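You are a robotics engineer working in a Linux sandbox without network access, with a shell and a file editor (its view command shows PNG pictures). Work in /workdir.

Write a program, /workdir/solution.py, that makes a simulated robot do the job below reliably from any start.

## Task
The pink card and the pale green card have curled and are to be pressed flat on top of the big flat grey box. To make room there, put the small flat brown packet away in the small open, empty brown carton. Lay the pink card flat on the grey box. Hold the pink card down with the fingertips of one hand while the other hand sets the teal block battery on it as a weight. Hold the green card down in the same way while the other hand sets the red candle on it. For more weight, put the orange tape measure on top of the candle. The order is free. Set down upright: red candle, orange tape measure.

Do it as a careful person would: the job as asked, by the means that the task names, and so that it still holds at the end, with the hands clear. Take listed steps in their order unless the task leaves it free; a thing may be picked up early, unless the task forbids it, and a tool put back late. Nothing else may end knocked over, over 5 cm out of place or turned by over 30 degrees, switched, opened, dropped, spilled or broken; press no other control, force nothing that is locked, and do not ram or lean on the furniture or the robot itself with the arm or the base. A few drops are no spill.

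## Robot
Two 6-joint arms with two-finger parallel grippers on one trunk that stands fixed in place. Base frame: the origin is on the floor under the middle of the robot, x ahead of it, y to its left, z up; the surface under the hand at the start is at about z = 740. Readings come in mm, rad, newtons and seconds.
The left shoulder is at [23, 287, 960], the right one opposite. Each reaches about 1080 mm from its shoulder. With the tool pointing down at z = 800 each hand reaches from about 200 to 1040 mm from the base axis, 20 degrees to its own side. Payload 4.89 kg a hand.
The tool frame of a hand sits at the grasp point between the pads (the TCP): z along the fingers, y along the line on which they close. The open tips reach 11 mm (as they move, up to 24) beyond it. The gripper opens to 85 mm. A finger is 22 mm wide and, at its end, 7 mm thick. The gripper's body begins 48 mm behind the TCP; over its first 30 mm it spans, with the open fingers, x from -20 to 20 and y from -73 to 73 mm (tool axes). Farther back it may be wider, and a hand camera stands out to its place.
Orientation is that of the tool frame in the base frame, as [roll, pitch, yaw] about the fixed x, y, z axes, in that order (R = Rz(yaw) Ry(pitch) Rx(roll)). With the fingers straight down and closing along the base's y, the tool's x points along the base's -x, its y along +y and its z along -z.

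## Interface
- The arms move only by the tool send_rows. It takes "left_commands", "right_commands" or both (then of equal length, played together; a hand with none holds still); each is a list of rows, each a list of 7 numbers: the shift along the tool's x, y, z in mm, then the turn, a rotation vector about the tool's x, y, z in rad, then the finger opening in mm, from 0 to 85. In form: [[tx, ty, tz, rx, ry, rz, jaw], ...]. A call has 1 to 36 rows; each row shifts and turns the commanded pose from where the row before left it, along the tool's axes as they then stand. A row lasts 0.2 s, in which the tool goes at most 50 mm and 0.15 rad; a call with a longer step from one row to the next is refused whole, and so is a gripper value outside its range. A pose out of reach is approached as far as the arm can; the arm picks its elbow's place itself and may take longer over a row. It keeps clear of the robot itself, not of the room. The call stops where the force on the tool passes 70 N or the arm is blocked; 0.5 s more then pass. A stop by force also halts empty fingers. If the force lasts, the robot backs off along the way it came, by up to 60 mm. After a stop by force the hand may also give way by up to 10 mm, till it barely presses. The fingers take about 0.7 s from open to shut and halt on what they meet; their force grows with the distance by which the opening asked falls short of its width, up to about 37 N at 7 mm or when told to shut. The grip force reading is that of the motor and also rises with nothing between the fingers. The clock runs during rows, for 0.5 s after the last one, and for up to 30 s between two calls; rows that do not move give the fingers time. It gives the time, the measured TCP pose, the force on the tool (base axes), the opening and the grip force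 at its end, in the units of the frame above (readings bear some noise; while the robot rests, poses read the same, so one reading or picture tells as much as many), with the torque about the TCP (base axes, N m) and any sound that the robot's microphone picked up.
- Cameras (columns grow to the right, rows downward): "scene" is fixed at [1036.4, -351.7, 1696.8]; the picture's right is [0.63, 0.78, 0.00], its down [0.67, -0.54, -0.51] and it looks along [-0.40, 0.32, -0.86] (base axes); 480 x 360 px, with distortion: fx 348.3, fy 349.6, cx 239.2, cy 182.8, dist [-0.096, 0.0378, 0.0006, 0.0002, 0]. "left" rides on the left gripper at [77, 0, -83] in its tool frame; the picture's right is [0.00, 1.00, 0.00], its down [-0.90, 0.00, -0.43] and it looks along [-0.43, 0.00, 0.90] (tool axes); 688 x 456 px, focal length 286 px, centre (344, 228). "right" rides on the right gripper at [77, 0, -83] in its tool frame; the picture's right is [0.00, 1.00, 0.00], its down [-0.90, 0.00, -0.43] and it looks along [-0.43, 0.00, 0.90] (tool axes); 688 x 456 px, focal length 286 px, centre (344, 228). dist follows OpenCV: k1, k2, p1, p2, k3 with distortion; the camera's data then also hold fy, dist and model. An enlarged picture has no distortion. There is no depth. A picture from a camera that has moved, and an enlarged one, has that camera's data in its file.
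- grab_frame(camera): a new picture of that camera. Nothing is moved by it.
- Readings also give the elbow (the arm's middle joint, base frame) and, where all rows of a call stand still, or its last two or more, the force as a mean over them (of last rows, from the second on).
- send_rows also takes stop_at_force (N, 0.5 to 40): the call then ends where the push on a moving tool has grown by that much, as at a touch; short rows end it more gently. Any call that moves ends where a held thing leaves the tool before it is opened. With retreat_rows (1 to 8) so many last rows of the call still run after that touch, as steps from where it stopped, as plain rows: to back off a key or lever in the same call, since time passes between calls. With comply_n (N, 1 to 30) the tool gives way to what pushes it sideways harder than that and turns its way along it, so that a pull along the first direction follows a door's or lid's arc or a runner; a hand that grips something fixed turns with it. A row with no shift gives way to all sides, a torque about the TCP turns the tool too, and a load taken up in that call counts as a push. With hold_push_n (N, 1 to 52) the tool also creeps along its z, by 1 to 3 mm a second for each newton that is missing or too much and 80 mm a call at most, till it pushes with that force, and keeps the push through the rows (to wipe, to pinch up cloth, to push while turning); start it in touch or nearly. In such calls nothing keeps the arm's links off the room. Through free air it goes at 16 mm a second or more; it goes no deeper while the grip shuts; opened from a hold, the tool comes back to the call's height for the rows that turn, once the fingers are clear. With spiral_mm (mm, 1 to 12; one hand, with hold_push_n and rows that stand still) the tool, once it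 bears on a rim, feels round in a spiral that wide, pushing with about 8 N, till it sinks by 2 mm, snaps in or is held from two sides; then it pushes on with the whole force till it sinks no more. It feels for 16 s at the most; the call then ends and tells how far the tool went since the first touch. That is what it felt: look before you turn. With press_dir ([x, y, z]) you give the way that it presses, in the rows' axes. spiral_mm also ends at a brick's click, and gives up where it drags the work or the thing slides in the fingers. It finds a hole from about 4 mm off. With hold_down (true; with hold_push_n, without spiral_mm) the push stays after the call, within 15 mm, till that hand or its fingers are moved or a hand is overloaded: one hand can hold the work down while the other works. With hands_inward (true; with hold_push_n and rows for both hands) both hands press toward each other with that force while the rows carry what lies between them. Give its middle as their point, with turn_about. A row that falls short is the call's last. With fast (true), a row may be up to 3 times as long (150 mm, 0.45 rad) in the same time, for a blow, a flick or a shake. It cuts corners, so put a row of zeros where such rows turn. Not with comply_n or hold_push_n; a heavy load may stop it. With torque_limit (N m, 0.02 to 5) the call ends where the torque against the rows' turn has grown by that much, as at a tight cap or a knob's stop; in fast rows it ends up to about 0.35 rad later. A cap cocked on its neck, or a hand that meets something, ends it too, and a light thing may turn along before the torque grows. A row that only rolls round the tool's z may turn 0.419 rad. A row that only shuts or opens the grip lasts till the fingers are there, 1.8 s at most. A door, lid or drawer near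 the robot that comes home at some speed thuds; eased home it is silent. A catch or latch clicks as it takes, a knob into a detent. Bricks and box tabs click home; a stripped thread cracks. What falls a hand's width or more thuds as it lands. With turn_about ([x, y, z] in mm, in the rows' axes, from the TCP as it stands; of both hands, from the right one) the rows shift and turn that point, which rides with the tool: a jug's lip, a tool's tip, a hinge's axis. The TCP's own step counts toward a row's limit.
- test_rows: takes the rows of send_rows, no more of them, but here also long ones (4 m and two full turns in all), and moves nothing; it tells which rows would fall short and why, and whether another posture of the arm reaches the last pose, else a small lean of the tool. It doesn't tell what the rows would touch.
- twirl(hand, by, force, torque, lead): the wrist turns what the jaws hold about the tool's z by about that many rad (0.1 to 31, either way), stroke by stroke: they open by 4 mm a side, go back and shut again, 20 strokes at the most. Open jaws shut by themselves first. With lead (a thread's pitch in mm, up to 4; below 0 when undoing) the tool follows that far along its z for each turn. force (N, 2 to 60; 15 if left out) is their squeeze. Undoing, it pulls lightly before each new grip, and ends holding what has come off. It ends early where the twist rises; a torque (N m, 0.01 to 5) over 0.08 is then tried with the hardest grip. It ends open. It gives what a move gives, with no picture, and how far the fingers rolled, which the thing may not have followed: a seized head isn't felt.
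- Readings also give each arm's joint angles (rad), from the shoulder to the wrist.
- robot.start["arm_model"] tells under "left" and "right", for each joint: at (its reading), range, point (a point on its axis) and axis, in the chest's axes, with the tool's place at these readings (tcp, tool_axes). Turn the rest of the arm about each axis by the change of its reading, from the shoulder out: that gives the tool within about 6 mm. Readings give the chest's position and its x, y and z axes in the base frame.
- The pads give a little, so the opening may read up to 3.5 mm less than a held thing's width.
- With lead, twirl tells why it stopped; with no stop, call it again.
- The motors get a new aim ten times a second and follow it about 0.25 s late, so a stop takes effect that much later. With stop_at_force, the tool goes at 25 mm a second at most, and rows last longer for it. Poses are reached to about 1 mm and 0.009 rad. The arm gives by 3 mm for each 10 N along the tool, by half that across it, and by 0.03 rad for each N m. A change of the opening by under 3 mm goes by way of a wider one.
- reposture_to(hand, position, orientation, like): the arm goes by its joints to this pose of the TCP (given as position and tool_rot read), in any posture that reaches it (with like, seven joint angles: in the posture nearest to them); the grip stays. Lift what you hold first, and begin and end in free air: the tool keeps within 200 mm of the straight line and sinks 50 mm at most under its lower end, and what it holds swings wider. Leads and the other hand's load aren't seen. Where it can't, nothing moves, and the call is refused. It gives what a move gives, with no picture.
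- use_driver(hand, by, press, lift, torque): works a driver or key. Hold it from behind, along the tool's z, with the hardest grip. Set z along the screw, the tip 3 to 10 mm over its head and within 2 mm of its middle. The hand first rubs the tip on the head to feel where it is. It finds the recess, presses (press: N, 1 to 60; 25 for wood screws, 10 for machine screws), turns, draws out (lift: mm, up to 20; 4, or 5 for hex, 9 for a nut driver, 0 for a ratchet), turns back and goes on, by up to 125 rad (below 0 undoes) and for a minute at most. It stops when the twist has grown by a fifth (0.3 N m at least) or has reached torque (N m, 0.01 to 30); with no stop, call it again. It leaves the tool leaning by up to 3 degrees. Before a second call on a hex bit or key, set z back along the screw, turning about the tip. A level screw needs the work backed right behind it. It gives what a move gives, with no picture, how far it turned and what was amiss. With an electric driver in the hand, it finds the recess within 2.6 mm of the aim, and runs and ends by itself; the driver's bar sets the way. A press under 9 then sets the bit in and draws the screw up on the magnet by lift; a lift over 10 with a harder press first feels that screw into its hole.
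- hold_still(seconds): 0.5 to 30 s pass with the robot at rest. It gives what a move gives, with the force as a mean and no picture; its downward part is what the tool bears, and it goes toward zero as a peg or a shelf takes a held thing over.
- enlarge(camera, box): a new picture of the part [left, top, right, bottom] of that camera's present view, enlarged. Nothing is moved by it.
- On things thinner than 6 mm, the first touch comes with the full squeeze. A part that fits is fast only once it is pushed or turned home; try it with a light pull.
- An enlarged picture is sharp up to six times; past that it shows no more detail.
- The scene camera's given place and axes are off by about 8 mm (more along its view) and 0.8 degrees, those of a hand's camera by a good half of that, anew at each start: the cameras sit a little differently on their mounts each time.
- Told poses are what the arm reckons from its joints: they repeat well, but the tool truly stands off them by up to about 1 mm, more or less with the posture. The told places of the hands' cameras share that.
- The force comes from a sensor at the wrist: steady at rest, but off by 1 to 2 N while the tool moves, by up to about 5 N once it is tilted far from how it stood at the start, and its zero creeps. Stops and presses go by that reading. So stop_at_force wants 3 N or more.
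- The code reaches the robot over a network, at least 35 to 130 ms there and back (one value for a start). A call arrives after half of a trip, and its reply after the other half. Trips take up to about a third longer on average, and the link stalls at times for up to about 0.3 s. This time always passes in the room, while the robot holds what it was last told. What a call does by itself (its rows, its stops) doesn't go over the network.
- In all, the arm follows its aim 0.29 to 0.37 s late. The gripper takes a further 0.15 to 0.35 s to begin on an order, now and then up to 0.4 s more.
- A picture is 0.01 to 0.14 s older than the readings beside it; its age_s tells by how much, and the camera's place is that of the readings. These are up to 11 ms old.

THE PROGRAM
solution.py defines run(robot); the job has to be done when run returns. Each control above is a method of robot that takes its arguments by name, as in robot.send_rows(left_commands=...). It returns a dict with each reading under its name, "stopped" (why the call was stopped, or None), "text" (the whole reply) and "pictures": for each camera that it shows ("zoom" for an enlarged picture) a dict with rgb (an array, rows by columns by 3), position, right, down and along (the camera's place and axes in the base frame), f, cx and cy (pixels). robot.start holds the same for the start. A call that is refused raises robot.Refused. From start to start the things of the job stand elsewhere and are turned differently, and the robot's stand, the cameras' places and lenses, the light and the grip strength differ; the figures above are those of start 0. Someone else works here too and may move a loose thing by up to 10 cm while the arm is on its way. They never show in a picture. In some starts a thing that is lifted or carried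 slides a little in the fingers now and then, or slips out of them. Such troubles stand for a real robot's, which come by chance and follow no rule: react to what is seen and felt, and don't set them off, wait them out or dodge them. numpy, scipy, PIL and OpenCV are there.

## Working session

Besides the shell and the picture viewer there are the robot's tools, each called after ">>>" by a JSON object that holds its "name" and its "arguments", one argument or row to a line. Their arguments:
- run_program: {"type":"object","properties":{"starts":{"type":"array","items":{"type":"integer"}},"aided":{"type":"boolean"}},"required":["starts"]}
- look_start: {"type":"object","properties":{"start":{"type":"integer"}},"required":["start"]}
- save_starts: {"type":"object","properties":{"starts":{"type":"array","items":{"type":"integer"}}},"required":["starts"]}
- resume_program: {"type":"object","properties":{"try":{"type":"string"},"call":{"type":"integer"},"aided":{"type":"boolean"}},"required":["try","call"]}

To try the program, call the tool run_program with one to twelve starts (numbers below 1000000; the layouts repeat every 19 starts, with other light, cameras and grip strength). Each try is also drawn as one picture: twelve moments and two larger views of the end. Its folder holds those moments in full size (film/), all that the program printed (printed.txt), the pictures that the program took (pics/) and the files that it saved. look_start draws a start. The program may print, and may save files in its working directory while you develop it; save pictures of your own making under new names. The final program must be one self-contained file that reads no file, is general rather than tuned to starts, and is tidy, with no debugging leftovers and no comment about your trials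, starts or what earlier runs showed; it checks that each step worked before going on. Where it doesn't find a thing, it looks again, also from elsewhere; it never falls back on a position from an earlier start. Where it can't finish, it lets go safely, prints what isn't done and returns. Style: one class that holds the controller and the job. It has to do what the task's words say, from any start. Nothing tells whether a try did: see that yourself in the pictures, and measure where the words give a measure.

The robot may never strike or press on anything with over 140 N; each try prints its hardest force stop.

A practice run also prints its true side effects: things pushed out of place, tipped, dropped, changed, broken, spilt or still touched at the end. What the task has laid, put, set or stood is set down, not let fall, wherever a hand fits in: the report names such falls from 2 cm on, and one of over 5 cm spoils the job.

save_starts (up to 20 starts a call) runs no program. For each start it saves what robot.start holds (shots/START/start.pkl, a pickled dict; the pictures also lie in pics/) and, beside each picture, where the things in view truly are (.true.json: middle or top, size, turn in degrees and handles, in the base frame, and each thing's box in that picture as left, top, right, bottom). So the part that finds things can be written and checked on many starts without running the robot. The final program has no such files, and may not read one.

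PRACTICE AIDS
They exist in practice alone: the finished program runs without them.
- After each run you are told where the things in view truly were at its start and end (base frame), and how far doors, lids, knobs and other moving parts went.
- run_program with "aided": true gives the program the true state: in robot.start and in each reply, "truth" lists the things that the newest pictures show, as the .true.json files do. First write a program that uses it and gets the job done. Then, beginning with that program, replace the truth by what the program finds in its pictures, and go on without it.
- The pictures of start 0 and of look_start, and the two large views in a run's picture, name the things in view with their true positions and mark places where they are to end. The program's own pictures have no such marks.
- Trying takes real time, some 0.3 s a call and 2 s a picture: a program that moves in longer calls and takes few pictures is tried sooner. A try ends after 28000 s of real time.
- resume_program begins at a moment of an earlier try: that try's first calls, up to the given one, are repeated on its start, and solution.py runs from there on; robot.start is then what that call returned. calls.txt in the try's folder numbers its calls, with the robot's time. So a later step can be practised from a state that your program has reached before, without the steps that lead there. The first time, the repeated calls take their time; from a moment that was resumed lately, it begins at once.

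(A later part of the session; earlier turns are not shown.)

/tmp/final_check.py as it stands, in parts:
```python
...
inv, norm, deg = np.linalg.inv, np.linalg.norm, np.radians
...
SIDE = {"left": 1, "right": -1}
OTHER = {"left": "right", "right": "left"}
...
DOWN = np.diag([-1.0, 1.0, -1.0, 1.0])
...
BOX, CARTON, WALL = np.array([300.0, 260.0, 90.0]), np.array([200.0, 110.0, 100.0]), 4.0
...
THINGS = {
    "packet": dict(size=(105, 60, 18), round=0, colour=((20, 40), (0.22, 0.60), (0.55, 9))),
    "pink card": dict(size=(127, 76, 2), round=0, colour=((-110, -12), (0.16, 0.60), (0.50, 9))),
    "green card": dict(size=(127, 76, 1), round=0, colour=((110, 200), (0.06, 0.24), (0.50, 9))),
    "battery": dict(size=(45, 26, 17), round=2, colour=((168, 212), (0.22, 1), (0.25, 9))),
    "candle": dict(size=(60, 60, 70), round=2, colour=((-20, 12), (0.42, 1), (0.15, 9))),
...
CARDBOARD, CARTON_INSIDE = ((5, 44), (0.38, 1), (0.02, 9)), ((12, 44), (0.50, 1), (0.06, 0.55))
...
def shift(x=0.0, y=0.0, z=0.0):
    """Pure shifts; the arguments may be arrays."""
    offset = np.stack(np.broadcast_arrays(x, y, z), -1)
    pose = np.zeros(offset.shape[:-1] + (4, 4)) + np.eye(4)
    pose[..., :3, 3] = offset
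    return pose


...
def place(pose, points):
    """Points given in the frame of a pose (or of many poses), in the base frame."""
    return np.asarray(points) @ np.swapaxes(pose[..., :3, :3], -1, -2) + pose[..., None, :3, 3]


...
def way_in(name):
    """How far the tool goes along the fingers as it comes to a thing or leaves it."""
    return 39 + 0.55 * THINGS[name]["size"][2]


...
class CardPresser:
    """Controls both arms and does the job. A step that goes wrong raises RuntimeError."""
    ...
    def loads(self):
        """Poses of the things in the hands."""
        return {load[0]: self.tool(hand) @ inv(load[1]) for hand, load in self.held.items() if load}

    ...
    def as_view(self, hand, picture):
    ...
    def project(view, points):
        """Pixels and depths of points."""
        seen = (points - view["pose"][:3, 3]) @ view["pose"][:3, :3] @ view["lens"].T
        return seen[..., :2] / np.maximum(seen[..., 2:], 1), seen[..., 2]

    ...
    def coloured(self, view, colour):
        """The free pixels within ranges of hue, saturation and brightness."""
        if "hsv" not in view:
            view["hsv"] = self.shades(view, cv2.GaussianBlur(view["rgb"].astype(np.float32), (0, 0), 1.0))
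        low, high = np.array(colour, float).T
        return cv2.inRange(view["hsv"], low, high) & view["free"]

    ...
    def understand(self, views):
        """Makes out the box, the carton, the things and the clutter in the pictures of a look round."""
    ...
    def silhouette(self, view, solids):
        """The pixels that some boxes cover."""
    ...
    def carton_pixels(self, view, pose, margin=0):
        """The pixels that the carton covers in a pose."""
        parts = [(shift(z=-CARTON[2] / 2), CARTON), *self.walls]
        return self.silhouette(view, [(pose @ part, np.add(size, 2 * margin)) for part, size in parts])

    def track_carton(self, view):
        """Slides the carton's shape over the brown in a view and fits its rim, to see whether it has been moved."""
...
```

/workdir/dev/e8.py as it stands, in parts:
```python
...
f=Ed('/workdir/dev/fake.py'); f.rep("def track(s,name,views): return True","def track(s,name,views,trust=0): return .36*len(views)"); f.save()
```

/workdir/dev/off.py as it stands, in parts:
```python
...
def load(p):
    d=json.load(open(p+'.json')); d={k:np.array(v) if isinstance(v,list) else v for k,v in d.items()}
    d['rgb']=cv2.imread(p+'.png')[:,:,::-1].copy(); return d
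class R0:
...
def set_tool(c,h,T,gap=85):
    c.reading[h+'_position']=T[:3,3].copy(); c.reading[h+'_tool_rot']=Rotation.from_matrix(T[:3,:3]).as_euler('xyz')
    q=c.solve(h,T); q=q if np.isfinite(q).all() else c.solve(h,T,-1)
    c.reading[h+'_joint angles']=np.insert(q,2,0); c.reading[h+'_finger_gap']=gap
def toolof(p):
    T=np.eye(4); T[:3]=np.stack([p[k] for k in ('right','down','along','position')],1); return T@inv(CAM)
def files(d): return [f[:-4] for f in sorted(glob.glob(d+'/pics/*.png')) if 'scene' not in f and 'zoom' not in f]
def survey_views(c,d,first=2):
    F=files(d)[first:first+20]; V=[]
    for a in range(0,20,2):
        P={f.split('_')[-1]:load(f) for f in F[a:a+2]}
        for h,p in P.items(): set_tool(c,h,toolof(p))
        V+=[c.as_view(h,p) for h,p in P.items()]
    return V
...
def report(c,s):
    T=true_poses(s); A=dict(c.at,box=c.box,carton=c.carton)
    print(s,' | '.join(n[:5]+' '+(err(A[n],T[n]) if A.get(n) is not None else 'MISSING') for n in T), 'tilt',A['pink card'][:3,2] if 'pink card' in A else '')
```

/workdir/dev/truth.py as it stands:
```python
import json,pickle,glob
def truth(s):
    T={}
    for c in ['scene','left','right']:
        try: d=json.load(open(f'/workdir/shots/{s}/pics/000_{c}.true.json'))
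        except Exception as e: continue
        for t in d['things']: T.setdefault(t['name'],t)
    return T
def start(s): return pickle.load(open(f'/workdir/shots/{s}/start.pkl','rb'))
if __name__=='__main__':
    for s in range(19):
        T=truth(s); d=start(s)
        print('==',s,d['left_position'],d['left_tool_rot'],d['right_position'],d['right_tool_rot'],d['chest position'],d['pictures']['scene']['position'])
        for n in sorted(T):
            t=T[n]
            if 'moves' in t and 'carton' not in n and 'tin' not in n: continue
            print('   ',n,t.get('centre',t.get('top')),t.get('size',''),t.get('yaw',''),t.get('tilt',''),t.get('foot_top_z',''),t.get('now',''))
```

View /tmp/s164.png

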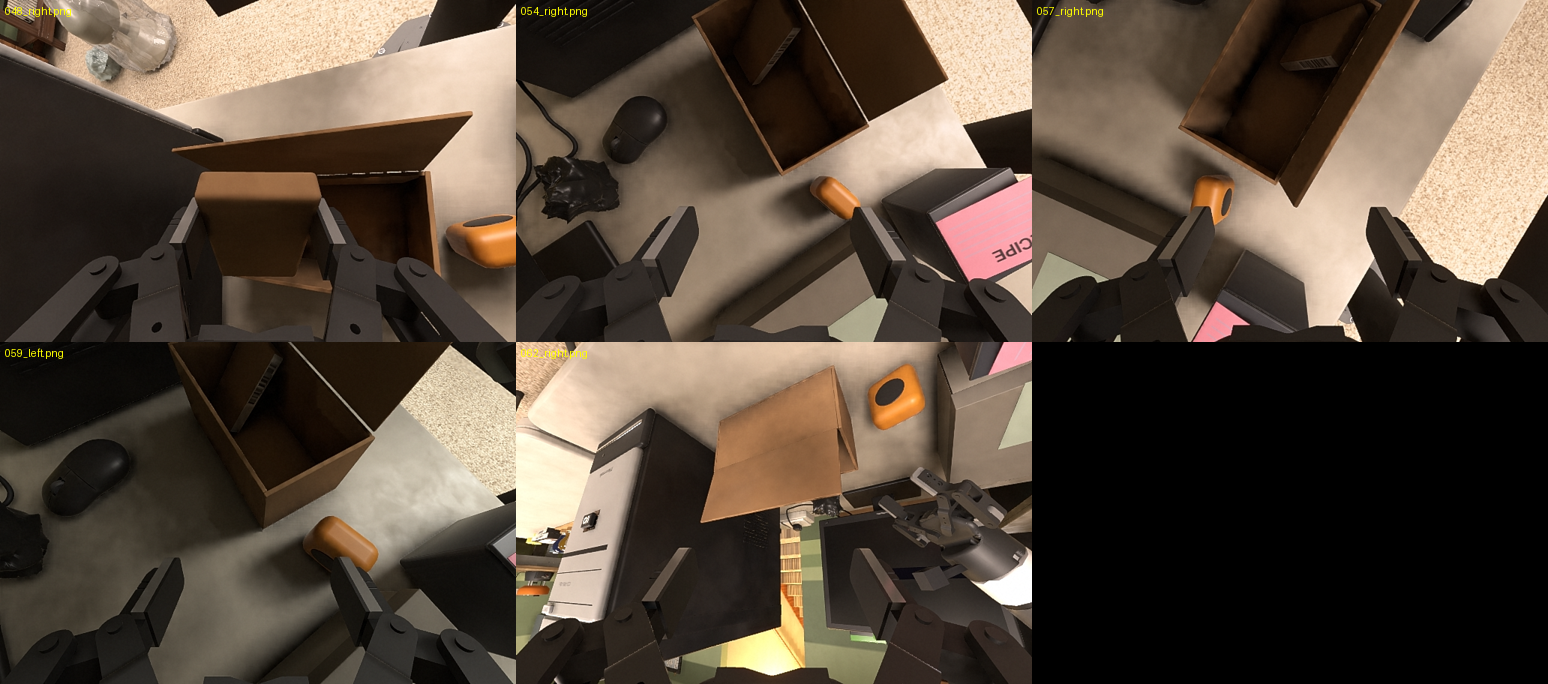

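View /tmp/s172.png

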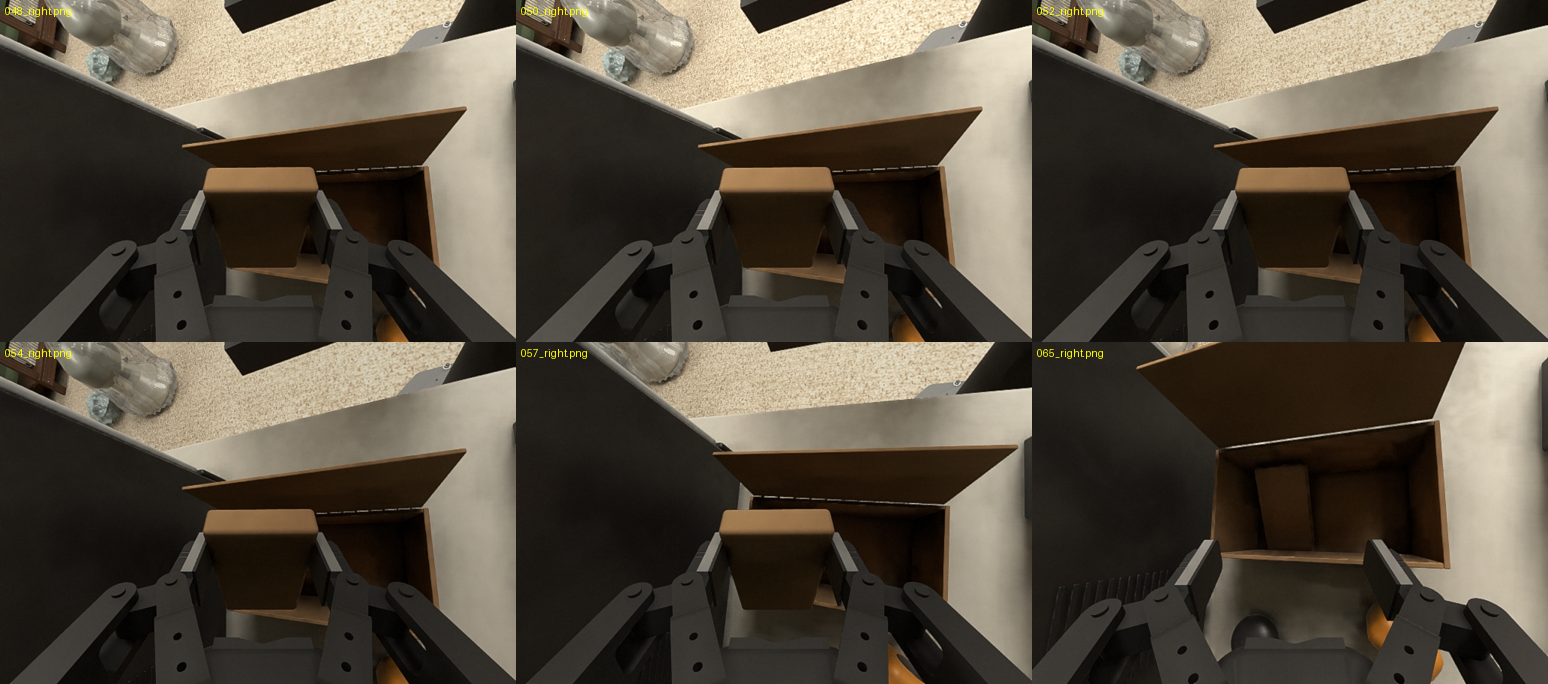

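```bash
cd /workdir && ls dev | head -100; sed -n 1,60p dev/st.py; cat dev/build.sh; sed -n 1,68p solution.py
```

```text
C0.pkl
C1.pkl
C9.pkl
M1.pkl
M11.pkl
M13.pkl
M14.pkl
M16.pkl
M8.pkl
P11.pkl
P13.pkl
P14.pkl
P8.pkl
V11.pkl
V13.pkl
V14.pkl
V8.pkl
a.png
all.sh
b.png
b1.py
b2.py
best.py
build.sh
c1.py
c2.py
c3.py
cal.py
carry.py
carry2.py
carry3.py
cases.pkl
cases.py
cg.py
clouds
cmp.py
col.py
cords.py
cords2.py
cords3.py
cords4.py
core.py
core_v1.py
core_v10.py
core_v10_bak.py
core_v11.py
core_v12.py
core_v2.py
core_v3.py
core_v4.py
core_v5.py
core_v6.py
core_v7.py
core_v8.py
core_v9.py
d1.py
e1.py
e10.py
e11.py
e2.py
e3.py
e4.py
e5.py
e6.py
e7.py
e8.py
e9.py
ed.py
edge.py
explore2.py
f1.py
f2.py
f3.py
f4.py
f5.py
f6.py
fake.py
fp.py
grasps.pkl
h0.04.txt
h0.3.txt
hands0.png
hands1.png
hands2.png
hands3.png
harness_card.py
harness_cord.py
harness_cord2.py
lab.pkl
lab.py
lab2.py
lab3.py
lab4.py
lean.py
lg.sh
low.py
low82.pkl
low84.pkl
low93.pkl
mc.py
from off import *
def restore(d,n=None):
    s=int(d.split('start')[-1]); c=CardPresser(R0(s))
    f=min(glob.glob(d+'/state*.pkl'),key=lambda f:int(f.split('state')[-1][:-4])); D=pickle.load(open(f,'rb')); H=D.pop('heights'); c.__dict__.update(D)
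    c.clutter=MAP_CELL*ndimage.distance_transform_edt(np.arange(MAP_SHAPE[2])>=H[...,None]); c.H=H
    return c
def why(c,hand,pose,gap,things=None,touch=False):
    out=[]
    for f in (1,-1):
        q=c.solve(hand,pose,f)
        if not np.isfinite(q).all(): out.append('unreach'); continue
        low,high=c.limits[hand].T
        b=c.balls(hand,q,gap); m=b[7:-PADS if touch else None]; cl,kn=c.room(m,things)
        size=np.clip(m[:,3],4,45); t1=(size/8-cl)/(6+size/3); t2=(np.minimum(.75*size-4.5,10)-kn)/(.6+size/4)
        out.append('q%s slack %.2f risk %.2f clutter#%d %.0f@%s known#%d %.0f@%s'%(q,np.minimum(q-low,high-q).min(),c.risk(hand,q[None],gap,things,touch=touch)[0],t1.argmax()+7-ARM,cl[t1.argmax()],m[t1.argmax()].round(),t2.argmax()+7-ARM,kn[t2.argmax()],m[t2.argmax()].round()))
    return out
def explain(c,hand,ways,gap,things,top=3,touch=False):
    for f in (1,-1):
        q=c.solve(hand,ways,f); low,high=c.limits[hand].T
        ok=np.flatnonzero(np.isfinite(q).all((0,2))&(np.minimum(q-low,high-q).min((0,2))>0.05))
        if not len(ok): print(hand,f,'none in reach'); continue
        r=np.array([c.risk(hand,s[ok],gap,things,touch=touch) for s in q])
        for j in np.argsort(r.max(0))[:top]:
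            i=ok[j]; k=r[:,j].argmax(); z=ways[k,i][:3,2]
            print(hand,f,i,'t%.0f y%.0f'%(np.degrees(np.arccos(min(1,-z[2]))),np.degrees(np.arctan2(z[1],z[0]))),'cu' if ways[k,i][2,0]>0 else '  ','step',k,why(c,hand,ways[k,i],gap,things,touch)[f<0])
def drawmap(c,f):
    im=cv2.applyColorMap(np.clip(c.H.astype(int)*5,0,255).astype(np.uint8),cv2.COLORMAP_TURBO); im=cv2.resize(im,None,fx=4,fy=4,interpolation=cv2.INTER_NEAREST)
    for p,z in c.solids(c.at):
        P=place(p,np.array(list(product((-.5,.5),repeat=3)))*z)[:,:2]; P=((P-MAP_ORIGIN[:2])/2+2)[:,::-1]
        cv2.polylines(im,[cv2.convexHull(P.astype(np.int32))],True,(255,255,255),1)
    cv2.imwrite(f,im[::-1,::-1])
cd /workdir/dev; if [ "$1" = final ]; then cp core.py ../solution.py; else cat core.py tail.py > ../solution.py; fi
"""Presses two cards flat on the grey box under weights, after clearing the box.

Lengths are in mm, angles in rad, poses are 4 x 4 matrices in the base frame.
"""
from functools import cache, partial
from itertools import islice, product
from operator import itemgetter

import cv2
import numpy as np
from scipy import ndimage
from scipy.optimize import least_squares
from scipy.sparse import coo_matrix
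from scipy.sparse.csgraph import dijkstra
from scipy.spatial import cKDTree
from scipy.spatial.transform import Rotation

inv, norm, deg = np.linalg.inv, np.linalg.norm, np.radians
COST = itemgetter(0)

# The robot: link lengths, the stand, and the balls (x, y, z, radius) that enclose each link.
SIDE = {"left": 1, "right": -1}
OTHER = {"left": "right", "right": "left"}
SHOULDER = np.array([60.0, 420.0, 960.0])
UPPER_ARM, FOREARM, WRIST_OFFSET, WRIST, HAND = 425.0, 392.0, 134.0, 100.0, 242.0
STAND = [((40, 0, 760), (240, 1100, 76)), ((10, 0, 1300), (50, 50, 1100))]
SHOULDER_BALLS = [(0, 0, -110, 68), (0, 0, -50, 62), (0, 0, 5, 64), (0, -70, 0, 62), (0, -150, 0, 64)]
UPPER_BALLS = [(0, -138, z, 50) for z in range(70, 400, 71)] + [(0, -150, 425, 64), (0, -70, 425, 60)]
FORE_BALLS = ([(0, -7, 0, 60)] + [(0, -7, z, 56 - z / 56) for z in range(56, 350, 56)]
              + [(0, -7, 392, 60), (0, 12, 392, 46), (0, -30, 392, 45), (0, -80, 392, 43)])
WRIST_BALLS = [(-18, 0, 0, 46), (45, 0, 0, 44)]
HAND_BALLS = [(0, 0, -260, 46), (0, 0, -212, 44), (0, 0, -165, 44), (0, 0, -120, 44),
              (0, 18, -76, 24), (0, -18, -76, 24), (52, 0, -108, 14), (82, 0, -94, 23)]
SHOULDER_END, UPPER_END, FORE_END, ARM, FINGERS = np.cumsum(
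    [len(part) for part in (SHOULDER_BALLS, UPPER_BALLS, FORE_BALLS, WRIST_BALLS, HAND_BALLS)])
PADS = 12
TIGHTEST_ELBOW, TIGHTEST_WRIST = 2.77, 2.5
FINGER_HALF_WIDTH = 11.0
CAMERA = np.array([77.0, 0.0, -83.0])
DOWN = np.diag([-1.0, 1.0, -1.0, 1.0])

# The things: size (long, across, high), corner radius, and ranges of hue, saturation and brightness.
TABLE = 740.0
BOX, CARTON, WALL = np.array([300.0, 260.0, 90.0]), np.array([200.0, 110.0, 100.0]), 4.0
BOX_TOP, CARTON_RIM = TABLE + BOX[2], TABLE + CARTON[2]
THINGS = {
    "packet": dict(size=(105, 60, 18), round=0, colour=((20, 40), (0.22, 0.60), (0.55, 9))),
    "pink card": dict(size=(127, 76, 2), round=0, colour=((-110, -12), (0.16, 0.60), (0.50, 9))),
    "green card": dict(size=(127, 76, 1), round=0, colour=((110, 200), (0.06, 0.24), (0.50, 9))),
    "battery": dict(size=(45, 26, 17), round=2, colour=((168, 212), (0.22, 1), (0.25, 9))),
    "candle": dict(size=(60, 60, 70), round=2, colour=((-20, 12), (0.42, 1), (0.15, 9))),
    "tape measure": dict(size=(60, 35, 68), round=11, colour=((18, 42), (0.60, 1), (0.38, 9))),
}
CARDBOARD, CARTON_INSIDE = ((5, 44), (0.38, 1), (0.02, 9)), ((12, 44), (0.50, 1), (0.06, 0.55))
SHADED_PACKET = ((20, 40), (0.40, 0.75), (0.12, 0.6))
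BASES = {"battery": "pink card", "candle": "green card", "tape measure": "candle"}
RIM_POINTS = 48
TRIES, TRIES_IN_TURN = 12, 4
DARING = (1.0, 1.3, 1.7, 2.2)

# Where a hand looks from to map the table: x, y to its own side, z, forward tilt and turn in degrees.
SURVEY = [(450, 220, 1290, -15, 0), (360, 290, 1320, -10, -20), (460, 370, 1290, -15, 15),
          (380, 460, 1320, -5, -10), (480, 550, 1300, -5, 10), (590, 540, 1320, 15, 0),
          (710, 470, 1300, 25, -20), (620, 380, 1320, 20, 10), (740, 290, 1300, 25, -10),
          (620, 210, 1300, 10, -25)]
MAP_ORIGIN, MAP_SHAPE, MAP_CELL = np.array([200.0, -1200.0, 740.0]), (144, 300, 70), 8.0
```

```bash
cd /workdir && sed -n 174,200p solution.py; sed -n 579,637p solution.py; sed -n 831,895p solution.py; sed -n 977,992p solution.py; sed -n 1034,1092p solution.py; cat dev/tail.py 2>/dev/null | head -120
```

```text
class CardPresser:
    """Controls both arms and does the job. A step that goes wrong raises RuntimeError."""

    def __init__(self, robot):
        self.robot = robot
        self.reading = dict(robot.start)
        self.limits = {hand: np.delete(robot.start["arm_model"][hand]["range"], 2, axis=0) for hand in SIDE}
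        for limits in self.limits.values():
            limits[2, 1], limits[4] = TIGHTEST_ELBOW, (-TIGHTEST_WRIST, TIGHTEST_WRIST)
        self.snags = {hand: [] for hand in SIDE}
        self.jaw = {hand: 85.0 for hand in SIDE}
        self.held = {hand: None for hand in SIDE}
        self.mount = {hand: np.eye(4) for hand in SIDE}
        self.white = {}
        self.at = {}
        self.origin = {}
        self.box = self.carton = self.clutter = self.litter = None
        self.cords = np.zeros((0, 3))
        self.walls = []
        self.centre = np.array([450.0, 0.0])
        self.front, self.edge = 300.0, 0.0
        self.rounds = 0
        self.daring = 1.0
        self.done = set()

    # ---------------------------------------------------------------- the arms' geometry

    def snap(self, hand):
        """A picture of a hand's camera, with its pose and the pixels that the robot leaves free."""
        return self.as_view(hand, self.robot.grab_frame(camera=hand)["pictures"][hand])

    def as_view(self, hand, picture):
        told = np.eye(4)
        told[:3] = np.stack([picture[key] for key in ("right", "down", "along", "position")], 1)
        lens = np.array([[picture["f"], 0, picture["cx"] - 0.5], [0, picture["f"], picture["cy"] - 0.5], [0, 0, 1]])
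        view = dict(hand=hand, rgb=picture["rgb"], told=told, pose=told @ self.mount[hand], lens=lens, blobs={})
        hidden = np.zeros(view["rgb"].shape[:2], np.uint8)
        for balls, own in ((self.balls(hand)[FINGERS:], True), (self.balls(OTHER[hand]), False)):
            pixels, depths = self.project(view, balls[:, :3])
            for pixel, depth, radius in zip(pixels, depths, balls[:, 3]):
                if depth > radius:
                    cv2.circle(hidden, pixel.astype(int).tolist(), int(lens[0, 0] * (1.1 * radius + 3) / depth), 1, -1)
            if own:
                hidden = np.maximum.accumulate(hidden, axis=0)
                hidden[-32:] = 1
        view["free"] = 1 - hidden
        view["inner"] = cv2.erode(view["free"], np.ones((7, 7)), borderType=cv2.BORDER_CONSTANT, borderValue=0)
        return view

    @staticmethod
    def project(view, points):
        """Pixels and depths of points."""
        seen = (points - view["pose"][:3, 3]) @ view["pose"][:3, :3] @ view["lens"].T
        return seen[..., :2] / np.maximum(seen[..., 2:], 1), seen[..., 2]

    @staticmethod
    def ground(view, pixel, height):
        """Where the ray of a pixel meets a height."""
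        ray = view["pose"][:3, :3] @ inv(view["lens"]) @ np.r_[pixel, 1]
        return view["pose"][:3, 3] + ray * (height - view["pose"][2, 3]) / min(ray[2], -1e-3)

    def balance(self, hand, views):
        """Takes what is nearly grey in a camera's pictures as its white."""
        pixels = np.vstack([view["rgb"][::6, ::6].reshape(-1, 3) for view in views]).astype(float)
        top = pixels.max(1)
        grey = pixels[(np.ptp(pixels, axis=1) < 0.28 * top) & (top > 70) & (top < 245)]
        self.white[hand] = np.median(grey / grey.mean(1, keepdims=True), 0) * np.median(grey)

    def shades(self, view, rgb):
        """Hue, saturation and brightness of pixels of a view."""
        hsv = cv2.cvtColor((rgb / self.white[view["hand"]]).astype(np.float32), cv2.COLOR_RGB2HSV)
        hsv[..., 0] = (hsv[..., 0] + 130) % 360 - 130
        return hsv

    def coloured(self, view, colour):
        """The free pixels within ranges of hue, saturation and brightness."""
        if "hsv" not in view:
            view["hsv"] = self.shades(view, cv2.GaussianBlur(view["rgb"].astype(np.float32), (0, 0), 1.0))
        low, high = np.array(colour, float).T
        return cv2.inRange(view["hsv"], low, high) & view["free"]

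    @staticmethod
    def probe(image, pixels):
        """An image's values at a grid of pixels."""
        return cv2.remap(image, pixels.astype(np.float32), None, cv2.INTER_LINEAR)

    def overhead(self, view, image, xs, ys, height):
        """An image of a view laid on a level grid, and the weight that it deserves there."""
        pixels, depth = self.project(view, np.stack(np.broadcast_arrays(xs[:, None], ys, height), -1))
        u, v = np.moveaxis(pixels.astype(np.float32), -1, 0)
        weight = cv2.remap(view["inner"], u, v, cv2.INTER_NEAREST) * (depth > 50) / np.maximum(depth, 50) ** 2
        return cv2.remap(image, u, v, cv2.INTER_LINEAR), weight

    def rectangle(self, views, size, height, middle, reach, yaws):
        """The level rectangle near a point whose sides lie best on edges in the views: its pose and score."""
        cell, (long, across) = 2.0, np.round(np.asarray(size[:2]) / 4).astype(int)
        span = int((reach + norm(size[:2]) / 2) / cell) + 2
        steps = np.arange(-span, span + 1) * cell
        edges, total = 0.0, 1e-12
        for view in views:
            light = np.log(view["rgb"].astype(np.float32).mean(2) + 12)
            image, weight = self.overhead(view, light, middle[0] + steps, middle[1] + steps, height)
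            gx, gy = np.gradient(cv2.GaussianBlur(image, (0, 0), 0.8))
            edges = edges + np.stack([gx * gx, gx * gy, gy * gy], -1) * (weight / (gx * gx + gy * gy + 9e-4))[..., None]
            total = total + weight[..., None]
        edges, best = (edges / total).astype(np.float32), (-1.0, None)
        inside = np.hypot(steps[:, None], steps) <= reach
        for yaw in yaws:
            c, s = np.cos(yaw), np.sin(yaw)
            level = cv2.warpAffine(edges, cv2.getRotationMatrix2D((span, span), -np.degrees(yaw), 1), edges.shape[:2])
            ends = cv2.blur(level @ np.float32([c * c, 2 * c * s, s * s]), (2 * across + 1, 1))
            sides = cv2.blur(level @ np.float32([s * s, -2 * c * s, c * c]), (1, 2 * long + 1))
            score = sum(np.sqrt(np.roll(ends, k * long, 0).clip(0)) + np.sqrt(np.roll(sides, k * across, 1).clip(0))
                        for k in (-1, 1)) * inside / 4
            i, j = np.unravel_index(score.argmax(), score.shape)
            if score[i, j] > best[0]:
                best = (score[i, j], shift(*middle[:2], height) @ turn(2, yaw) @ shift(steps[i], steps[j]))
        return best[1], best[0]

    def find_carton(self, views):
        """The carton's rim: round a dark brown patch that stays put at the rim's height from every side."""
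        xs, ys = np.arange(250, 1100, 10.0), np.arange(-1000, 1000, 10.0)
        laid = [self.overhead(view, self.coloured(view, CARTON_INSIDE), xs, ys, CARTON_RIM) for view in views]
        brown = sum(mask * weight for mask, weight in laid) / (sum(weight for _, weight in laid) + 1e-5)
        peak, rims = cv2.blur(brown, (7, 7)) - cv2.blur(brown, (31, 31)), []
        for _ in range(3):
            i, j = np.unravel_index(peak.argmax(), peak.shape)
            rims.append(self.rectangle(views, CARTON - WALL, CARTON_RIM, (xs[i], ys[j]), 90, deg(np.arange(0, 180, 3))))
            peak[np.hypot(xs[:, None] - xs[i], ys - ys[j]) < 150] = -1
        return max(rims, key=lambda rim: rim[1])

    def find_edge(self, views):
        """Where the table ends toward the robot, to be safe a little nearer: the plainest line across at its height."""
        xs, ys = np.arange(180, self.front + 60, 2.0), self.centre[1] + np.arange(-600, 500, 4.0)
        laid = [self.overhead(view, np.log(view["rgb"] + np.float32(15)), xs, ys, TABLE) for view in views]
        steps = sum(np.gradient(cv2.blur(image, (15, 3)), axis=0) * weight[..., None] for image, weight in laid)
        return xs[np.median(norm(steps, axis=-1) / (sum(weight for _, weight in laid) + 1e-9), 1).argmax()] - 3

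    def find_cords(self, views):
        """Points along the long, thin, dark lines on the table, leaving out the shadows at the foot of things."""
        xs, ys = np.arange(self.edge + 12, 1100, 2.0), self.centre[1] + np.arange(-800, 800, 2.0)
        laid = [self.overhead(view, np.log(view["rgb"].max(2) + np.float32(12)), xs, ys, TABLE + 4) for view in views]
        thin = sum(cv2.morphologyEx(image, cv2.MORPH_BLACKHAT, np.ones((9, 9))) * weight for image, weight in laid)
        lines = ndimage.label(thin > 0.22 * sum(weight for _, weight in laid), np.ones((3, 3)))[0]
        i, j = np.nonzero((lines > 0) & (np.bincount(lines.ravel())[lines] > 100))
        points = np.c_[xs[i], ys[j], np.full(len(i), TABLE + 4)]
        return points[np.min([box_distance(points, *solid) for solid in self.solids(self.at)], 0) > 12]

    # ---------------------------------------------------------------- mapping the table

    def calibrate(self, views):
    def carton_walls(self, points):
        """The carton's walls in its own frame, and each open flap as a plate from the rim to the edge seen over it."""
        local, walls = place(inv(self.carton), points), []
        for quarter in range(4):
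            long, across = CARTON[:2] if quarter % 2 == 0 else CARTON[1::-1]
            rim = turn(2, quarter * np.pi / 2) @ shift(0, (across - WALL) / 2)
            walls.append((rim @ shift(z=-CARTON[2] / 2), (long, WALL, CARTON[2])))
            x, y, z = place(inv(rim), local).T
            over = (np.abs(x) < long / 2 - 25) & (np.abs(y - 15) < 30) & (z > 40) & (z < 130)
            if over.sum() > long:
                out, up = np.median(y[over]), np.median(z[over]) + 5
                flap = rim @ shift(0, out / 2, up / 2) @ turn(0, -np.arctan2(out, up))
                walls.append((flap, (long, 8, np.hypot(out, up))))
        return walls

    def build_map(self, points):
    def look_round(self):
        """Takes overlapping pictures of the whole work area from above."""
        views, aside = [], 60 * np.sin(self.rounds * np.array([2.0, 4.5]))
        self.rounds += 1
        for x, y, z, tilt, yaw in SURVEY:
            goals = {}
            for hand, side in SIDE.items():
                home = np.array([300, side * SHOULDER[1], z])
                spot = np.r_[(x, side * y) + aside + (self.centre - (435, 0)) * (0.6, 0.7), z]
                spots = home + np.linspace(1, 0, 30)[:, None] * (spot - home)
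                q = self.solve(hand, shift(*spots.T) @ pointing(side * deg(yaw), deg(tilt)))
                goals[hand] = q[np.argmax(q[:, 2] > 0.45)]
            if self.clutter is not None and not views:
                for hand, q in goals.items():
                    self.travel(hand, q)
            self.move_both(goals)
            views += self.glance()
        return views

    def get_bearings(self):
        """Raises the hands and takes the middle of the work area from a first look."""
        self.move_both({hand: self.solve(hand, shift(z=1250 - self.tool(hand)[2, 3]) @ self.tool(hand))
                        for hand in SIDE})
        views = self.glance()
        for view in views:
            self.balance(view["hand"], [view])
        self.centre = np.array([450.0, np.mean([self.tool(hand)[1, 3] for hand in SIDE])])
        if self.locate("pink card", views):
            self.centre = self.at["pink card"][:2, 3] + (0, 100)

    def survey(self):
        """Calibrates the cameras, finds everything and maps the clutter."""
        if self.clutter is None:
            self.get_bearings()
        self.understand(self.look_round())

    def understand(self, views):
        """Makes out the box, the carton, the things and the clutter in the pictures of a look round."""
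        for hand in SIDE:
            self.balance(hand, [view for view in views if view["hand"] == hand])
        self.calibrate(views)
        known, self.at, self.box = self.at, {}, None
        on_top = [name for name in ("green card", "packet") if self.locate(name, views)]
        near, reach = (self.at[on_top[0]][:2, 3], 170) if on_top else (self.centre + (250, 0), 350)
        self.box, box_score = self.rectangle(views, BOX, BOX_TOP, near, reach, deg(np.arange(0, 180, 1.5)))
        self.at = {name: known[name] for name in ("green card", *self.done) if name in known}
        for name in THINGS:
            if name not in self.done:
                self.locate(name, views)
        self.front = min([pose[0, 3] for pose in (self.box, *self.at.values())]) - 20
        self.edge = self.find_edge(views)
        self.cords = np.vstack([self.cords, self.find_cords(views)])
        self.carton, carton_score = self.find_carton(views)
        self.build_map(self.point_cloud(views))
        if min(box_score, carton_score) < 0.35:
            raise RuntimeError("the box or the carton cannot be made out")

    # ---------------------------------------------------------------- looking again



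# ---- development logging
import time as _time, pickle as _pickle, traceback as _tb
np.set_printoptions(precision=2, suppress=True, linewidth=200)
_NAMES = {'packet': 'flat packet', 'pink card': 'index card', 'green card': 'green index card', 'battery': 'teal nine volt battery', 'candle': 'red pillar candle', 'tape measure': 'orange tape measure'}
_LOG = open('log.txt', 'w')
_STATE = dict(depth=0, calls=0, truth={})


def _fmt(a):
    if isinstance(a, np.ndarray) and a.shape == (4, 4):
        return '<%s y%.0f z%s>' % (a[:3, 3].round(1).tolist(), np.degrees(np.arctan2(a[1, 0], a[0, 0])), a[:3, 2].round(2).tolist())
    if isinstance(a, np.ndarray): return str(a) if a.size <= 6 else 'A'
    if isinstance(a, (float, np.floating)): return '%.2f' % a
    if isinstance(a, (list, tuple)): return '[' + ','.join(_fmt(x) for x in a[:8]) + ']' if not (a and isinstance(a[0], dict)) else '%dv' % len(a)
    if isinstance(a, dict) or callable(a): return '.'
    return str(a)


def _log(c, *a):
    print('%6.1f #%-3d %s%s' % (c.reading['time'], _STATE['calls'], ' ' * _STATE['depth'], ' '.join(map(str, a))), file=_LOG, flush=True)


def _wrap(name, after=None, quiet=False):
    inner = getattr(CardPresser, name)

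    def outer(c, *a, **k):
        if not quiet: _log(c, name, *[_fmt(x) for x in a])
        _STATE['depth'] += 1
        try: r = inner(c, *a, **k)
        except Exception as ex:
            if not getattr(ex, 'told', 0): _log(c, '!!', name, repr(ex), '' if isinstance(ex, RuntimeError) else _tb.format_exc()); ex.told = 1
            raise
        finally: _STATE['depth'] -= 1
        if after: _log(c, '=' + name, after(c, a, r))
        return r
    setattr(CardPresser, name, outer)


def _true(n):
    t = _STATE['truth'].get(_NAMES.get(n))
    return ' TRUE %s y%s t%s' % (t.get('centre'), t.get('yaw'), t.get('tilt')) if t else ''


def _hand(c, h): return '%s %s gap %.1f F%s' % (h, _fmt(c.tool(h)), c.gap(h), c.reading[h + '_force'])


def _dump(c, a, r):
    _pickle.dump({k: v for k, v in c.__dict__.items() if k not in ('robot', 'reading', 'clutter')} | dict(heights=(c.clutter == 0).sum(2).astype(np.uint8)), open('state%d.pkl' % _STATE['calls'], 'wb'))
    return ' '.join(n + _fmt(p) for n, p in c.at.items()) + ' box' + _fmt(c.box) + ' carton' + _fmt(c.carton)


for _n in ('stow_packet', 'lay_card', 'weight_card', 'top_candle', 'take', 'carry', 'find', 'make_way', 'look_round', 'put_back', 'drag', 'inspect', 'work_on'):
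    if hasattr(CardPresser, _n): _wrap(_n)
_wrap('understand', _dump)
_wrap('settle', lambda c, a, r: _fmt(r), True)
_wrap('travel', lambda c, a, r: _hand(c, a[0]) + ' q%s' % c.joints(a[0]), True)
_wrap('watch', lambda c, a, r: r, True)
_wrap('track', lambda c, a, r: '%s %s %s' % (a[0], bool(r), _fmt(c.at.get(a[0]))) + _true(a[0]) + ' [%.2f]' % r, True)
_wrap('check_grasp', lambda c, a, r: _fmt(c.tool(a[0]) @ inv(c.held[a[0]][1])) + _true(c.held[a[0]][0]) + ' ' + _STATE.get('scores', ''), True)
_wrap('track_carton', lambda c, a, r: _fmt(c.carton), True)
_wrap('track_box', lambda c, a, r: _fmt(c.box), True)
_wrap('set_jaw', lambda c, a, r: '%s ' % _fmt(a[1]) + _hand(c, a[0]), True)
_wrap('touch_down', lambda c, a, r: _fmt(r) + ' ' + _hand(c, a[0]), True)
_wrap('hold_down', lambda c, a, r: _hand(c, a[0]), True)
_fit = CardPresser.fit


def _fit2(c, *a, **k):
    r = _fit(c, *a, **k); _STATE['scores'] = '[%.2f]' % r[0]; return r


CardPresser.fit = _fit2


class _Spy:
    def __init__(s, robot): s.r = robot; s.start = robot.start; s.Refused = robot.Refused

    def __getattr__(s, name):
        def call(**k):
            _STATE['calls'] += 1
            r = getattr(s.r, name)(**k)
            t = r.get('truth') or []
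            for x in (t['things'] if isinstance(t, dict) else t): _STATE['truth'][x['name']] = x
            if r.get('stopped') or 'sound' in r.get('text', '').lower() or 'thud' in r.get('text', ''): _log(s.c, '  stop:', r.get('stopped'), '|', [l for l in r['text'].split('\n') if 'sound' in l.lower() or 'thud' in l])
            if name != 'grab_frame': print(_STATE['calls'], name, {a: b for a, b in k.items() if 'commands' not in a}, r['text'].replace('\n', ' '), file=_TEXT, flush=True)
            return r
        return call


_TEXT = open('texts.txt', 'w')


def run(robot):
    spy = _Spy(robot); spy.c = c = CardPresser(spy)
    try: c.do_job()
    except Exception: print(_tb.format_exc())
    _log(c, 'end cpu', _time.process_time())
```

```bash
cd /workdir && cat dev/off.py; cat runs/024_start172/pics/048_right.json; ls dev | sed -n 100,200p | tr '\n' ' '; grep -l "track_carton" dev/*.py | tr '\n' ' '; for d in runs/0{11,13,17,19,20,23}_*; do n=$(grep -c "=track_carton" $d/log.txt 2>/dev/null); u=$(grep "=track_carton" $d/log.txt 2>/dev/null| sed 's/.*=track_carton//' | uniq | wc -l); [ "$u" -gt 1 ] && echo $d $n $u; done
```

```text
import sys,time,glob,json,pickle; sys.path[:0]=['/workdir','/workdir/dev']
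import numpy as np,cv2
import core as S
from core import *
from truth import truth,start
np.set_printoptions(precision=2,suppress=True,linewidth=200)
NAMES={'packet':'flat packet','pink card':'index card','green card':'green index card','battery':'teal nine volt battery','candle':'red pillar candle','tape measure':'orange tape measure'}
def load(p):
    d=json.load(open(p+'.json')); d={k:np.array(v) if isinstance(v,list) else v for k,v in d.items()}
    d['rgb']=cv2.imread(p+'.png')[:,:,::-1].copy(); return d
class R0:
    def __init__(s,n): s.start=start(n%19)
CAM=np.eye(4); CAM[:3]=np.array([[0,1,0],[-.9026,0,-.4306],[-.4306,0,.9026],[77.6,.4,-83]]).T
def set_tool(c,h,T,gap=85):
    c.reading[h+'_position']=T[:3,3].copy(); c.reading[h+'_tool_rot']=Rotation.from_matrix(T[:3,:3]).as_euler('xyz')
    q=c.solve(h,T); q=q if np.isfinite(q).all() else c.solve(h,T,-1)
    c.reading[h+'_joint angles']=np.insert(q,2,0); c.reading[h+'_finger_gap']=gap
def toolof(p):
    T=np.eye(4); T[:3]=np.stack([p[k] for k in ('right','down','along','position')],1); return T@inv(CAM)
def files(d): return [f[:-4] for f in sorted(glob.glob(d+'/pics/*.png')) if 'scene' not in f and 'zoom' not in f]
def survey_views(c,d,first=2):
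    F=files(d)[first:first+20]; V=[]
    for a in range(0,20,2):
        P={f.split('_')[-1]:load(f) for f in F[a:a+2]}
        for h,p in P.items(): set_tool(c,h,toolof(p))
        V+=[c.as_view(h,p) for h,p in P.items()]
    return V
def true_poses(s):
    T=truth(s%19); out={}
    for n,m in NAMES.items():
        t=T[m]; out[n]=shift(*t['centre'])@turn(2,deg(t['yaw']+(90 if n=='tape measure' else 0)))
    out['pink card']=out['pink card']@turn(1,deg(7)); out['green card'][2,3]=830.5; out['battery'][2,3]=748.5
    t=T['box of napkin rings']; out['box']=shift(*t['centre'][:2],830)@turn(2,deg(t['yaw']))
    p=out['pink card'][:3,3]; out['carton']=shift(p[0]+125,p[1]-260,840)@turn(2,np.pi/2)
    return out
def err(P,Q,sym=180):
    a=np.degrees(np.arctan2(P[1,0],P[0,0])-np.arctan2(Q[1,0],Q[0,0]))
    return '%s %.0f'%((P[:3,3]-Q[:3,3]).round(0).astype(int).tolist(),(a+90)%180-90)
def report(c,s):
    T=true_poses(s); A=dict(c.at,box=c.box,carton=c.carton)
    print(s,' | '.join(n[:5]+' '+(err(A[n],T[n]) if A.get(n) is not None else 'MISSING') for n in T), 'tilt',A['pink card'][:3,2] if 'pink card' in A else '')
{"position": [474.0, -371.1, 1061.0], "right": [0.0015, 0.9118, -0.4108], "down": [0.991, -0.0564, -0.1218], "along": [-0.1342, -0.4068, -0.9036], "f": 285.5, "cx": 344.0, "cy": 228.0, "age_s": 0.031}mc.py mc0.pkl mc1.pkl mc2.py mc3.py mc3d.py mkclouds.py mkraw.py o1.txt o2.txt off.py p1.py p2.py probe.py pv.py q107.py q119.py q82.py q82b.py q82c.py q84.py q89.py ql.py r12.py r45.py r45b.py r46.py r46b.py r49.py r65.py r70.py raw_005_start0.pkl raw_005_start9.pkl raw_006_start1.pkl raw_006_start11.pkl raw_006_start13.pkl raw_006_start2.pkl raw_006_start3.pkl raw_006_start4.pkl raw_006_start5.pkl raw_006_start8.pkl rect.py resume.py scenes0.png scenes1.png self.pkl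 sheet.py sol_v0.py spk.py spk2.py st.py st1.py st2.py st3.py st4.py t1.py t10.py t11.py t12.py t13.py t14.py t15.py t16.py t17.py t18.py t19.py t2.py t3.py t4.py t5.py t6.py t7.py t8.py t9.py tail.py truth.py v1.py v2.py v3.py v4.py v5.py v6.py v7.py why.py dev/c3.py dev/core.py dev/core_v10.py dev/core_v10_bak.py dev/core_v11.py dev/core_v12.py dev/core_v4.py dev/core_v5.py dev/core_v6.py dev/core_v7.py dev/core_v8.py dev/core_v9.py dev/fake.py dev/p1.py dev/tail.py runs/011_start58 2 2
runs/011_start59 2 2
runs/011_start62 4 4
runs/011_start64 3 2
runs/011_start65 2 2
runs/011_start68 2 2
runs/011_start69 2 2
runs/011_start71 2 2
runs/011_start73 2 2
runs/013_start76 2 2
runs/013_start79 2 2
runs/013_start81 2 2
runs/013_start84 2 2
runs/013_start86 2 2
runs/013_start87 2 2
runs/013_start91 2 2
runs/013_start92 4 4
runs/013_start93 2 2
runs/013_start94 2 2
runs/019_start114 4 2
```

```bash
cd /workdir && cat > dev/k172.py <<'E'
from off import *
d='/workdir/runs/024_start172'
c=CardPresser(R0(172)); V=survey_views(c,d,first=4)
print([f[-9:] for f in files(d)[:8]])
c.centre=np.array([385.,-50]); c.understand(V); report(c,172); print('carton',c.carton[:3,3],np.degrees(np.arctan2(*c.carton[1::-1,0])), len(c.walls))
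pickle.dump({k:v for k,v in c.__dict__.items() if k!='robot'},open('/tmp/k172.pkl','wb'))
E
cd dev && python k172.py; cat c3.py; for s in 011_start62 013_start92 019_start114 011_start64; do echo $s; grep "=track_carton\|=understand" ../runs/$s/log.txt | sed 's/=understand.*carton/understand/' ; done
```

```text
['/000_left', '000_right', '/002_left', '003_right', '/005_left', '006_right', '/009_left', '010_right']
172 packe [-1, -2, 0] -1 | pink  [0, 1, 5] 1 | green [-2, -1, 0] -0 | batte [-1, 0, 0] -1 | candl [-1, 0, 0] 39 | tape  [-1, -2, 0] 0 | box [-1, -2, 0] 0 | carto [2, -4, 0] 0 tilt [0.07 0.06 1.  ]
carton [ 512. -414.  840.] 90.0 5
from st import *
yw=lambda P:round(np.degrees(np.arctan2(P[1,0],P[0,0])))
rng=np.random.default_rng(0)
for d in sorted(glob.glob('../runs/00[68]_*')+glob.glob('../runs/010_*')):
    if not glob.glob(d+'/state*.pkl'): continue
    c=restore(d); out=[]; C=c.carton.copy(); F=[]
    for f in files(d)[22:34]:
        T=toolof(load(f))
        if norm(T[:2,3]-C[:2,3])<130 and T[2,3]<1050: F.append(f)
    for f in F[:3]:
        p=load(f); h=f.split('_')[-1]; T=toolof(p); last=f==F[:3][-1]
        set_tool(c,h,T,85 if last else 60); set_tool(c,OTHER[h],shift(400,-SIDE[h]*600,1300)@DOWN)
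        c.held={'left':None,'right':None}
        if not last:
            # grasp from the first look at the packet
            g=[x for x in files(d)[22:30] if x.endswith(h) and norm(toolof(load(x))[:2,3]-c.at['packet'][:2,3])<110 and toolof(load(x))[2,3]<950]
            if g: c.held[h]=('packet',inv(c.at['packet'])@toolof(load(g[-1]))@shift(z=way_in('packet')))
        v=c.as_view(h,p); c.carton=C; t=time.time(); c.track_carton(v); t=time.time()-t; R=c.carton
        bad=[]
        for k in range(6):
            a=rng.uniform(0,6.3); r=rng.uniform(20,100); c.carton=shift(r*np.cos(a),r*np.sin(a))@R@turn(2,rng.uniform(-.3,.3)); c.track_carton(v)
            if norm((c.carton-R)[:2,3])>6 or abs(yw(c.carton)-yw(R))>3: bad.append('%s y%d'%((c.carton-R)[:2,3].round().astype(int),yw(c.carton)-yw(R)))
        out.append('%s y%d %s'%((R-C)[:2,3].round().astype(int),yw(R)-yw(C),bad or ''))
    print(d[8:],' ;; '.join(out),'%.2f'%t,flush=True)
011_start62
  23.6 #33  understand<[664.0, -362.0, 840.0] y90 z[0.0, 0.0, 1.0]>
  66.0 #42      =track_carton <[658.0, -358.0, 840.0] y90 z[0.0, 0.0, 1.0]>
  67.5 #44      =track_carton <[660.4, -364.8, 840.0] y90 z[0.0, 0.0, 1.0]>
  69.0 #46      =track_carton <[660.5, -364.8, 840.0] y90 z[0.0, 0.0, 1.0]>
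  82.4 #52    =track_carton <[660.6, -358.8, 840.0] y90 z[0.0, 0.0, 1.0]>
013_start92
  23.1 #33  understand<[512.0, -412.0, 840.0] y90 z[0.0, 0.0, 1.0]>
  71.1 #43      =track_carton <[506.0, -416.0, 840.0] y90 z[0.0, 0.0, 1.0]>
  72.5 #45      =track_carton <[506.0, -410.3, 840.0] y90 z[0.0, 0.0, 1.0]>
  73.8 #47      =track_carton <[506.0, -410.5, 840.0] y90 z[0.0, 0.0, 1.0]>
  86.3 #53    =track_carton <[502.2, -410.8, 840.0] y90 z[0.0, 0.0, 1.0]>
019_start114
  21.9 #33  understand<[614.0, -412.0, 840.0] y90 z[0.0, 0.0, 1.0]>
 136.7 #75      =track_carton <[613.8, -428.0, 840.0] y88 z[0.0, 0.0, 1.0]>
 138.1 #77      =track_carton <[612.4, -412.3, 840.0] y89 z[0.0, 0.0, 1.0]>
 139.4 #79      =track_carton <[612.4, -412.3, 840.0] y89 z[0.0, 0.0, 1.0]>
 153.5 #85    =track_carton <[612.4, -412.3, 840.0] y89 z[0.0, 0.0, 1.0]>
011_start64
  21.9 #33  understand<[562.0, -364.0, 840.0] y90 z[0.0, 0.0, 1.0]>
  63.9 #42      =track_carton <[558.0, -360.0, 840.0] y90 z[0.0, 0.0, 1.0]>
  65.3 #44      =track_carton <[558.0, -360.0, 840.0] y90 z[0.0, 0.0, 1.0]>
  78.1 #50    =track_carton <[559.9, -356.1, 840.0] y90 z[0.0, 0.0, 1.0]>
```

```bash
cd /workdir && cat > dev/k172b.py <<'E'
from off import *
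d='/workdir/runs/024_start172'
c=CardPresser(R0(172)); c.__dict__.update(pickle.load(open('/tmp/k172.pkl','rb')))
yw=lambda P:round(np.degrees(np.arctan2(P[1,0],P[0,0])))
F=[f for f in files(d) if 39<=int(f.split('/')[-1][:3])<=66]; print([f[-9:] for f in F])
T=toolof(load(d+'/pics/040_right')); grasp=inv(c.at['packet'])@T@shift(z=way_in('packet'))
c.at.pop('packet'); ims=[]
rect=c.rectangle
def spy(*a):
    r=rect(*a); print('   cover',a[3].round(),np.degrees(a[5][6]).round(),'rim',r[0][:3,3].round(),yw(r[0]),'%.2f'%r[1]); return r
c.rectangle=spy
C0=c.carton.copy()
for f in F[2:]:
    p=load(f); h='right'; T=toolof(p); last=f==F[-1]
    set_tool(c,h,T,85 if last else 60); set_tool(c,OTHER[h],shift(400,-SIDE[h]*600,1300)@DOWN)
    c.held={'left':None,'right':None if last else ('packet',grasp)}
    v=c.as_view(h,p); c.track_carton(v); print(f[-9:],c.carton[:3,3].round(),yw(c.carton),T[:3,3].round())
    im=v['rgb'][:,:,::-1].copy(); b=c.coloured(v,CARDBOARD)>0; im[b]=(0.6*im[b]+(0,0,90)).astype(np.uint8); im[v['free']==0]//=2
    for P,col in ((C0,(0,255,0)),(c.carton,(0,255,255))):
        cv2.drawContours(im,cv2.findContours(c.carton_pixels(v,P).astype(np.uint8),0,1)[0],-1,col,1)
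        cv2.polylines(im,[c.project(v,place(P,np.array([[1,1,0],[1,-1,0],[-1,-1,0],[-1,1,0]])*(CARTON-WALL)/2))[0].astype(np.int32)],True,col,1)
    for n,P in c.loads().items(): cv2.drawContours(im,cv2.findContours(c.silhouette(v,[(P,THINGS[n]['size'])]).astype(np.uint8),0,1)[0],-1,(255,0,0),1)
    ims.append(im)
cv2.imwrite('/tmp/k.png',np.vstack([np.hstack(ims[0:2]),np.hstack(ims[4:6])]))
E
cd dev && python k172b.py
```

```text
['/039_left', '040_right', '048_right', '050_right', '052_right', '054_right', '057_right', '065_right']
   cover [ 518. -420.  840.] 90.0 rim [ 511. -425.  840.] 96 0.55
048_right [ 512. -414.  840.] 90 [ 493. -417.  959.]
   cover [ 518. -417.  840.] 90.0 rim [ 511. -426.  840.] 96 0.56
050_right [ 512. -414.  840.] 90 [ 493. -417.  959.]
   cover [ 518. -420.  840.] 90.0 rim [ 514. -414.  840.] 89 0.55
052_right [ 512. -414.  840.] 90 [ 493. -417.  959.]
   cover [ 518. -420.  840.] 90.0 rim [ 511. -425.  840.] 96 0.54
054_right [ 512. -414.  840.] 90 [ 493. -417.  959.]
   cover [ 520. -421.  840.] 91.0 rim [ 520. -415.  840.] 93 0.61
057_right [ 512. -414.  840.] 90 [ 511. -433.  959.]
   cover [ 516. -416.  840.] 95.0 rim [ 522. -411.  840.] 96 0.88
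065_right [ 512. -414.  840.] 90 [ 572. -402.  905.]
```

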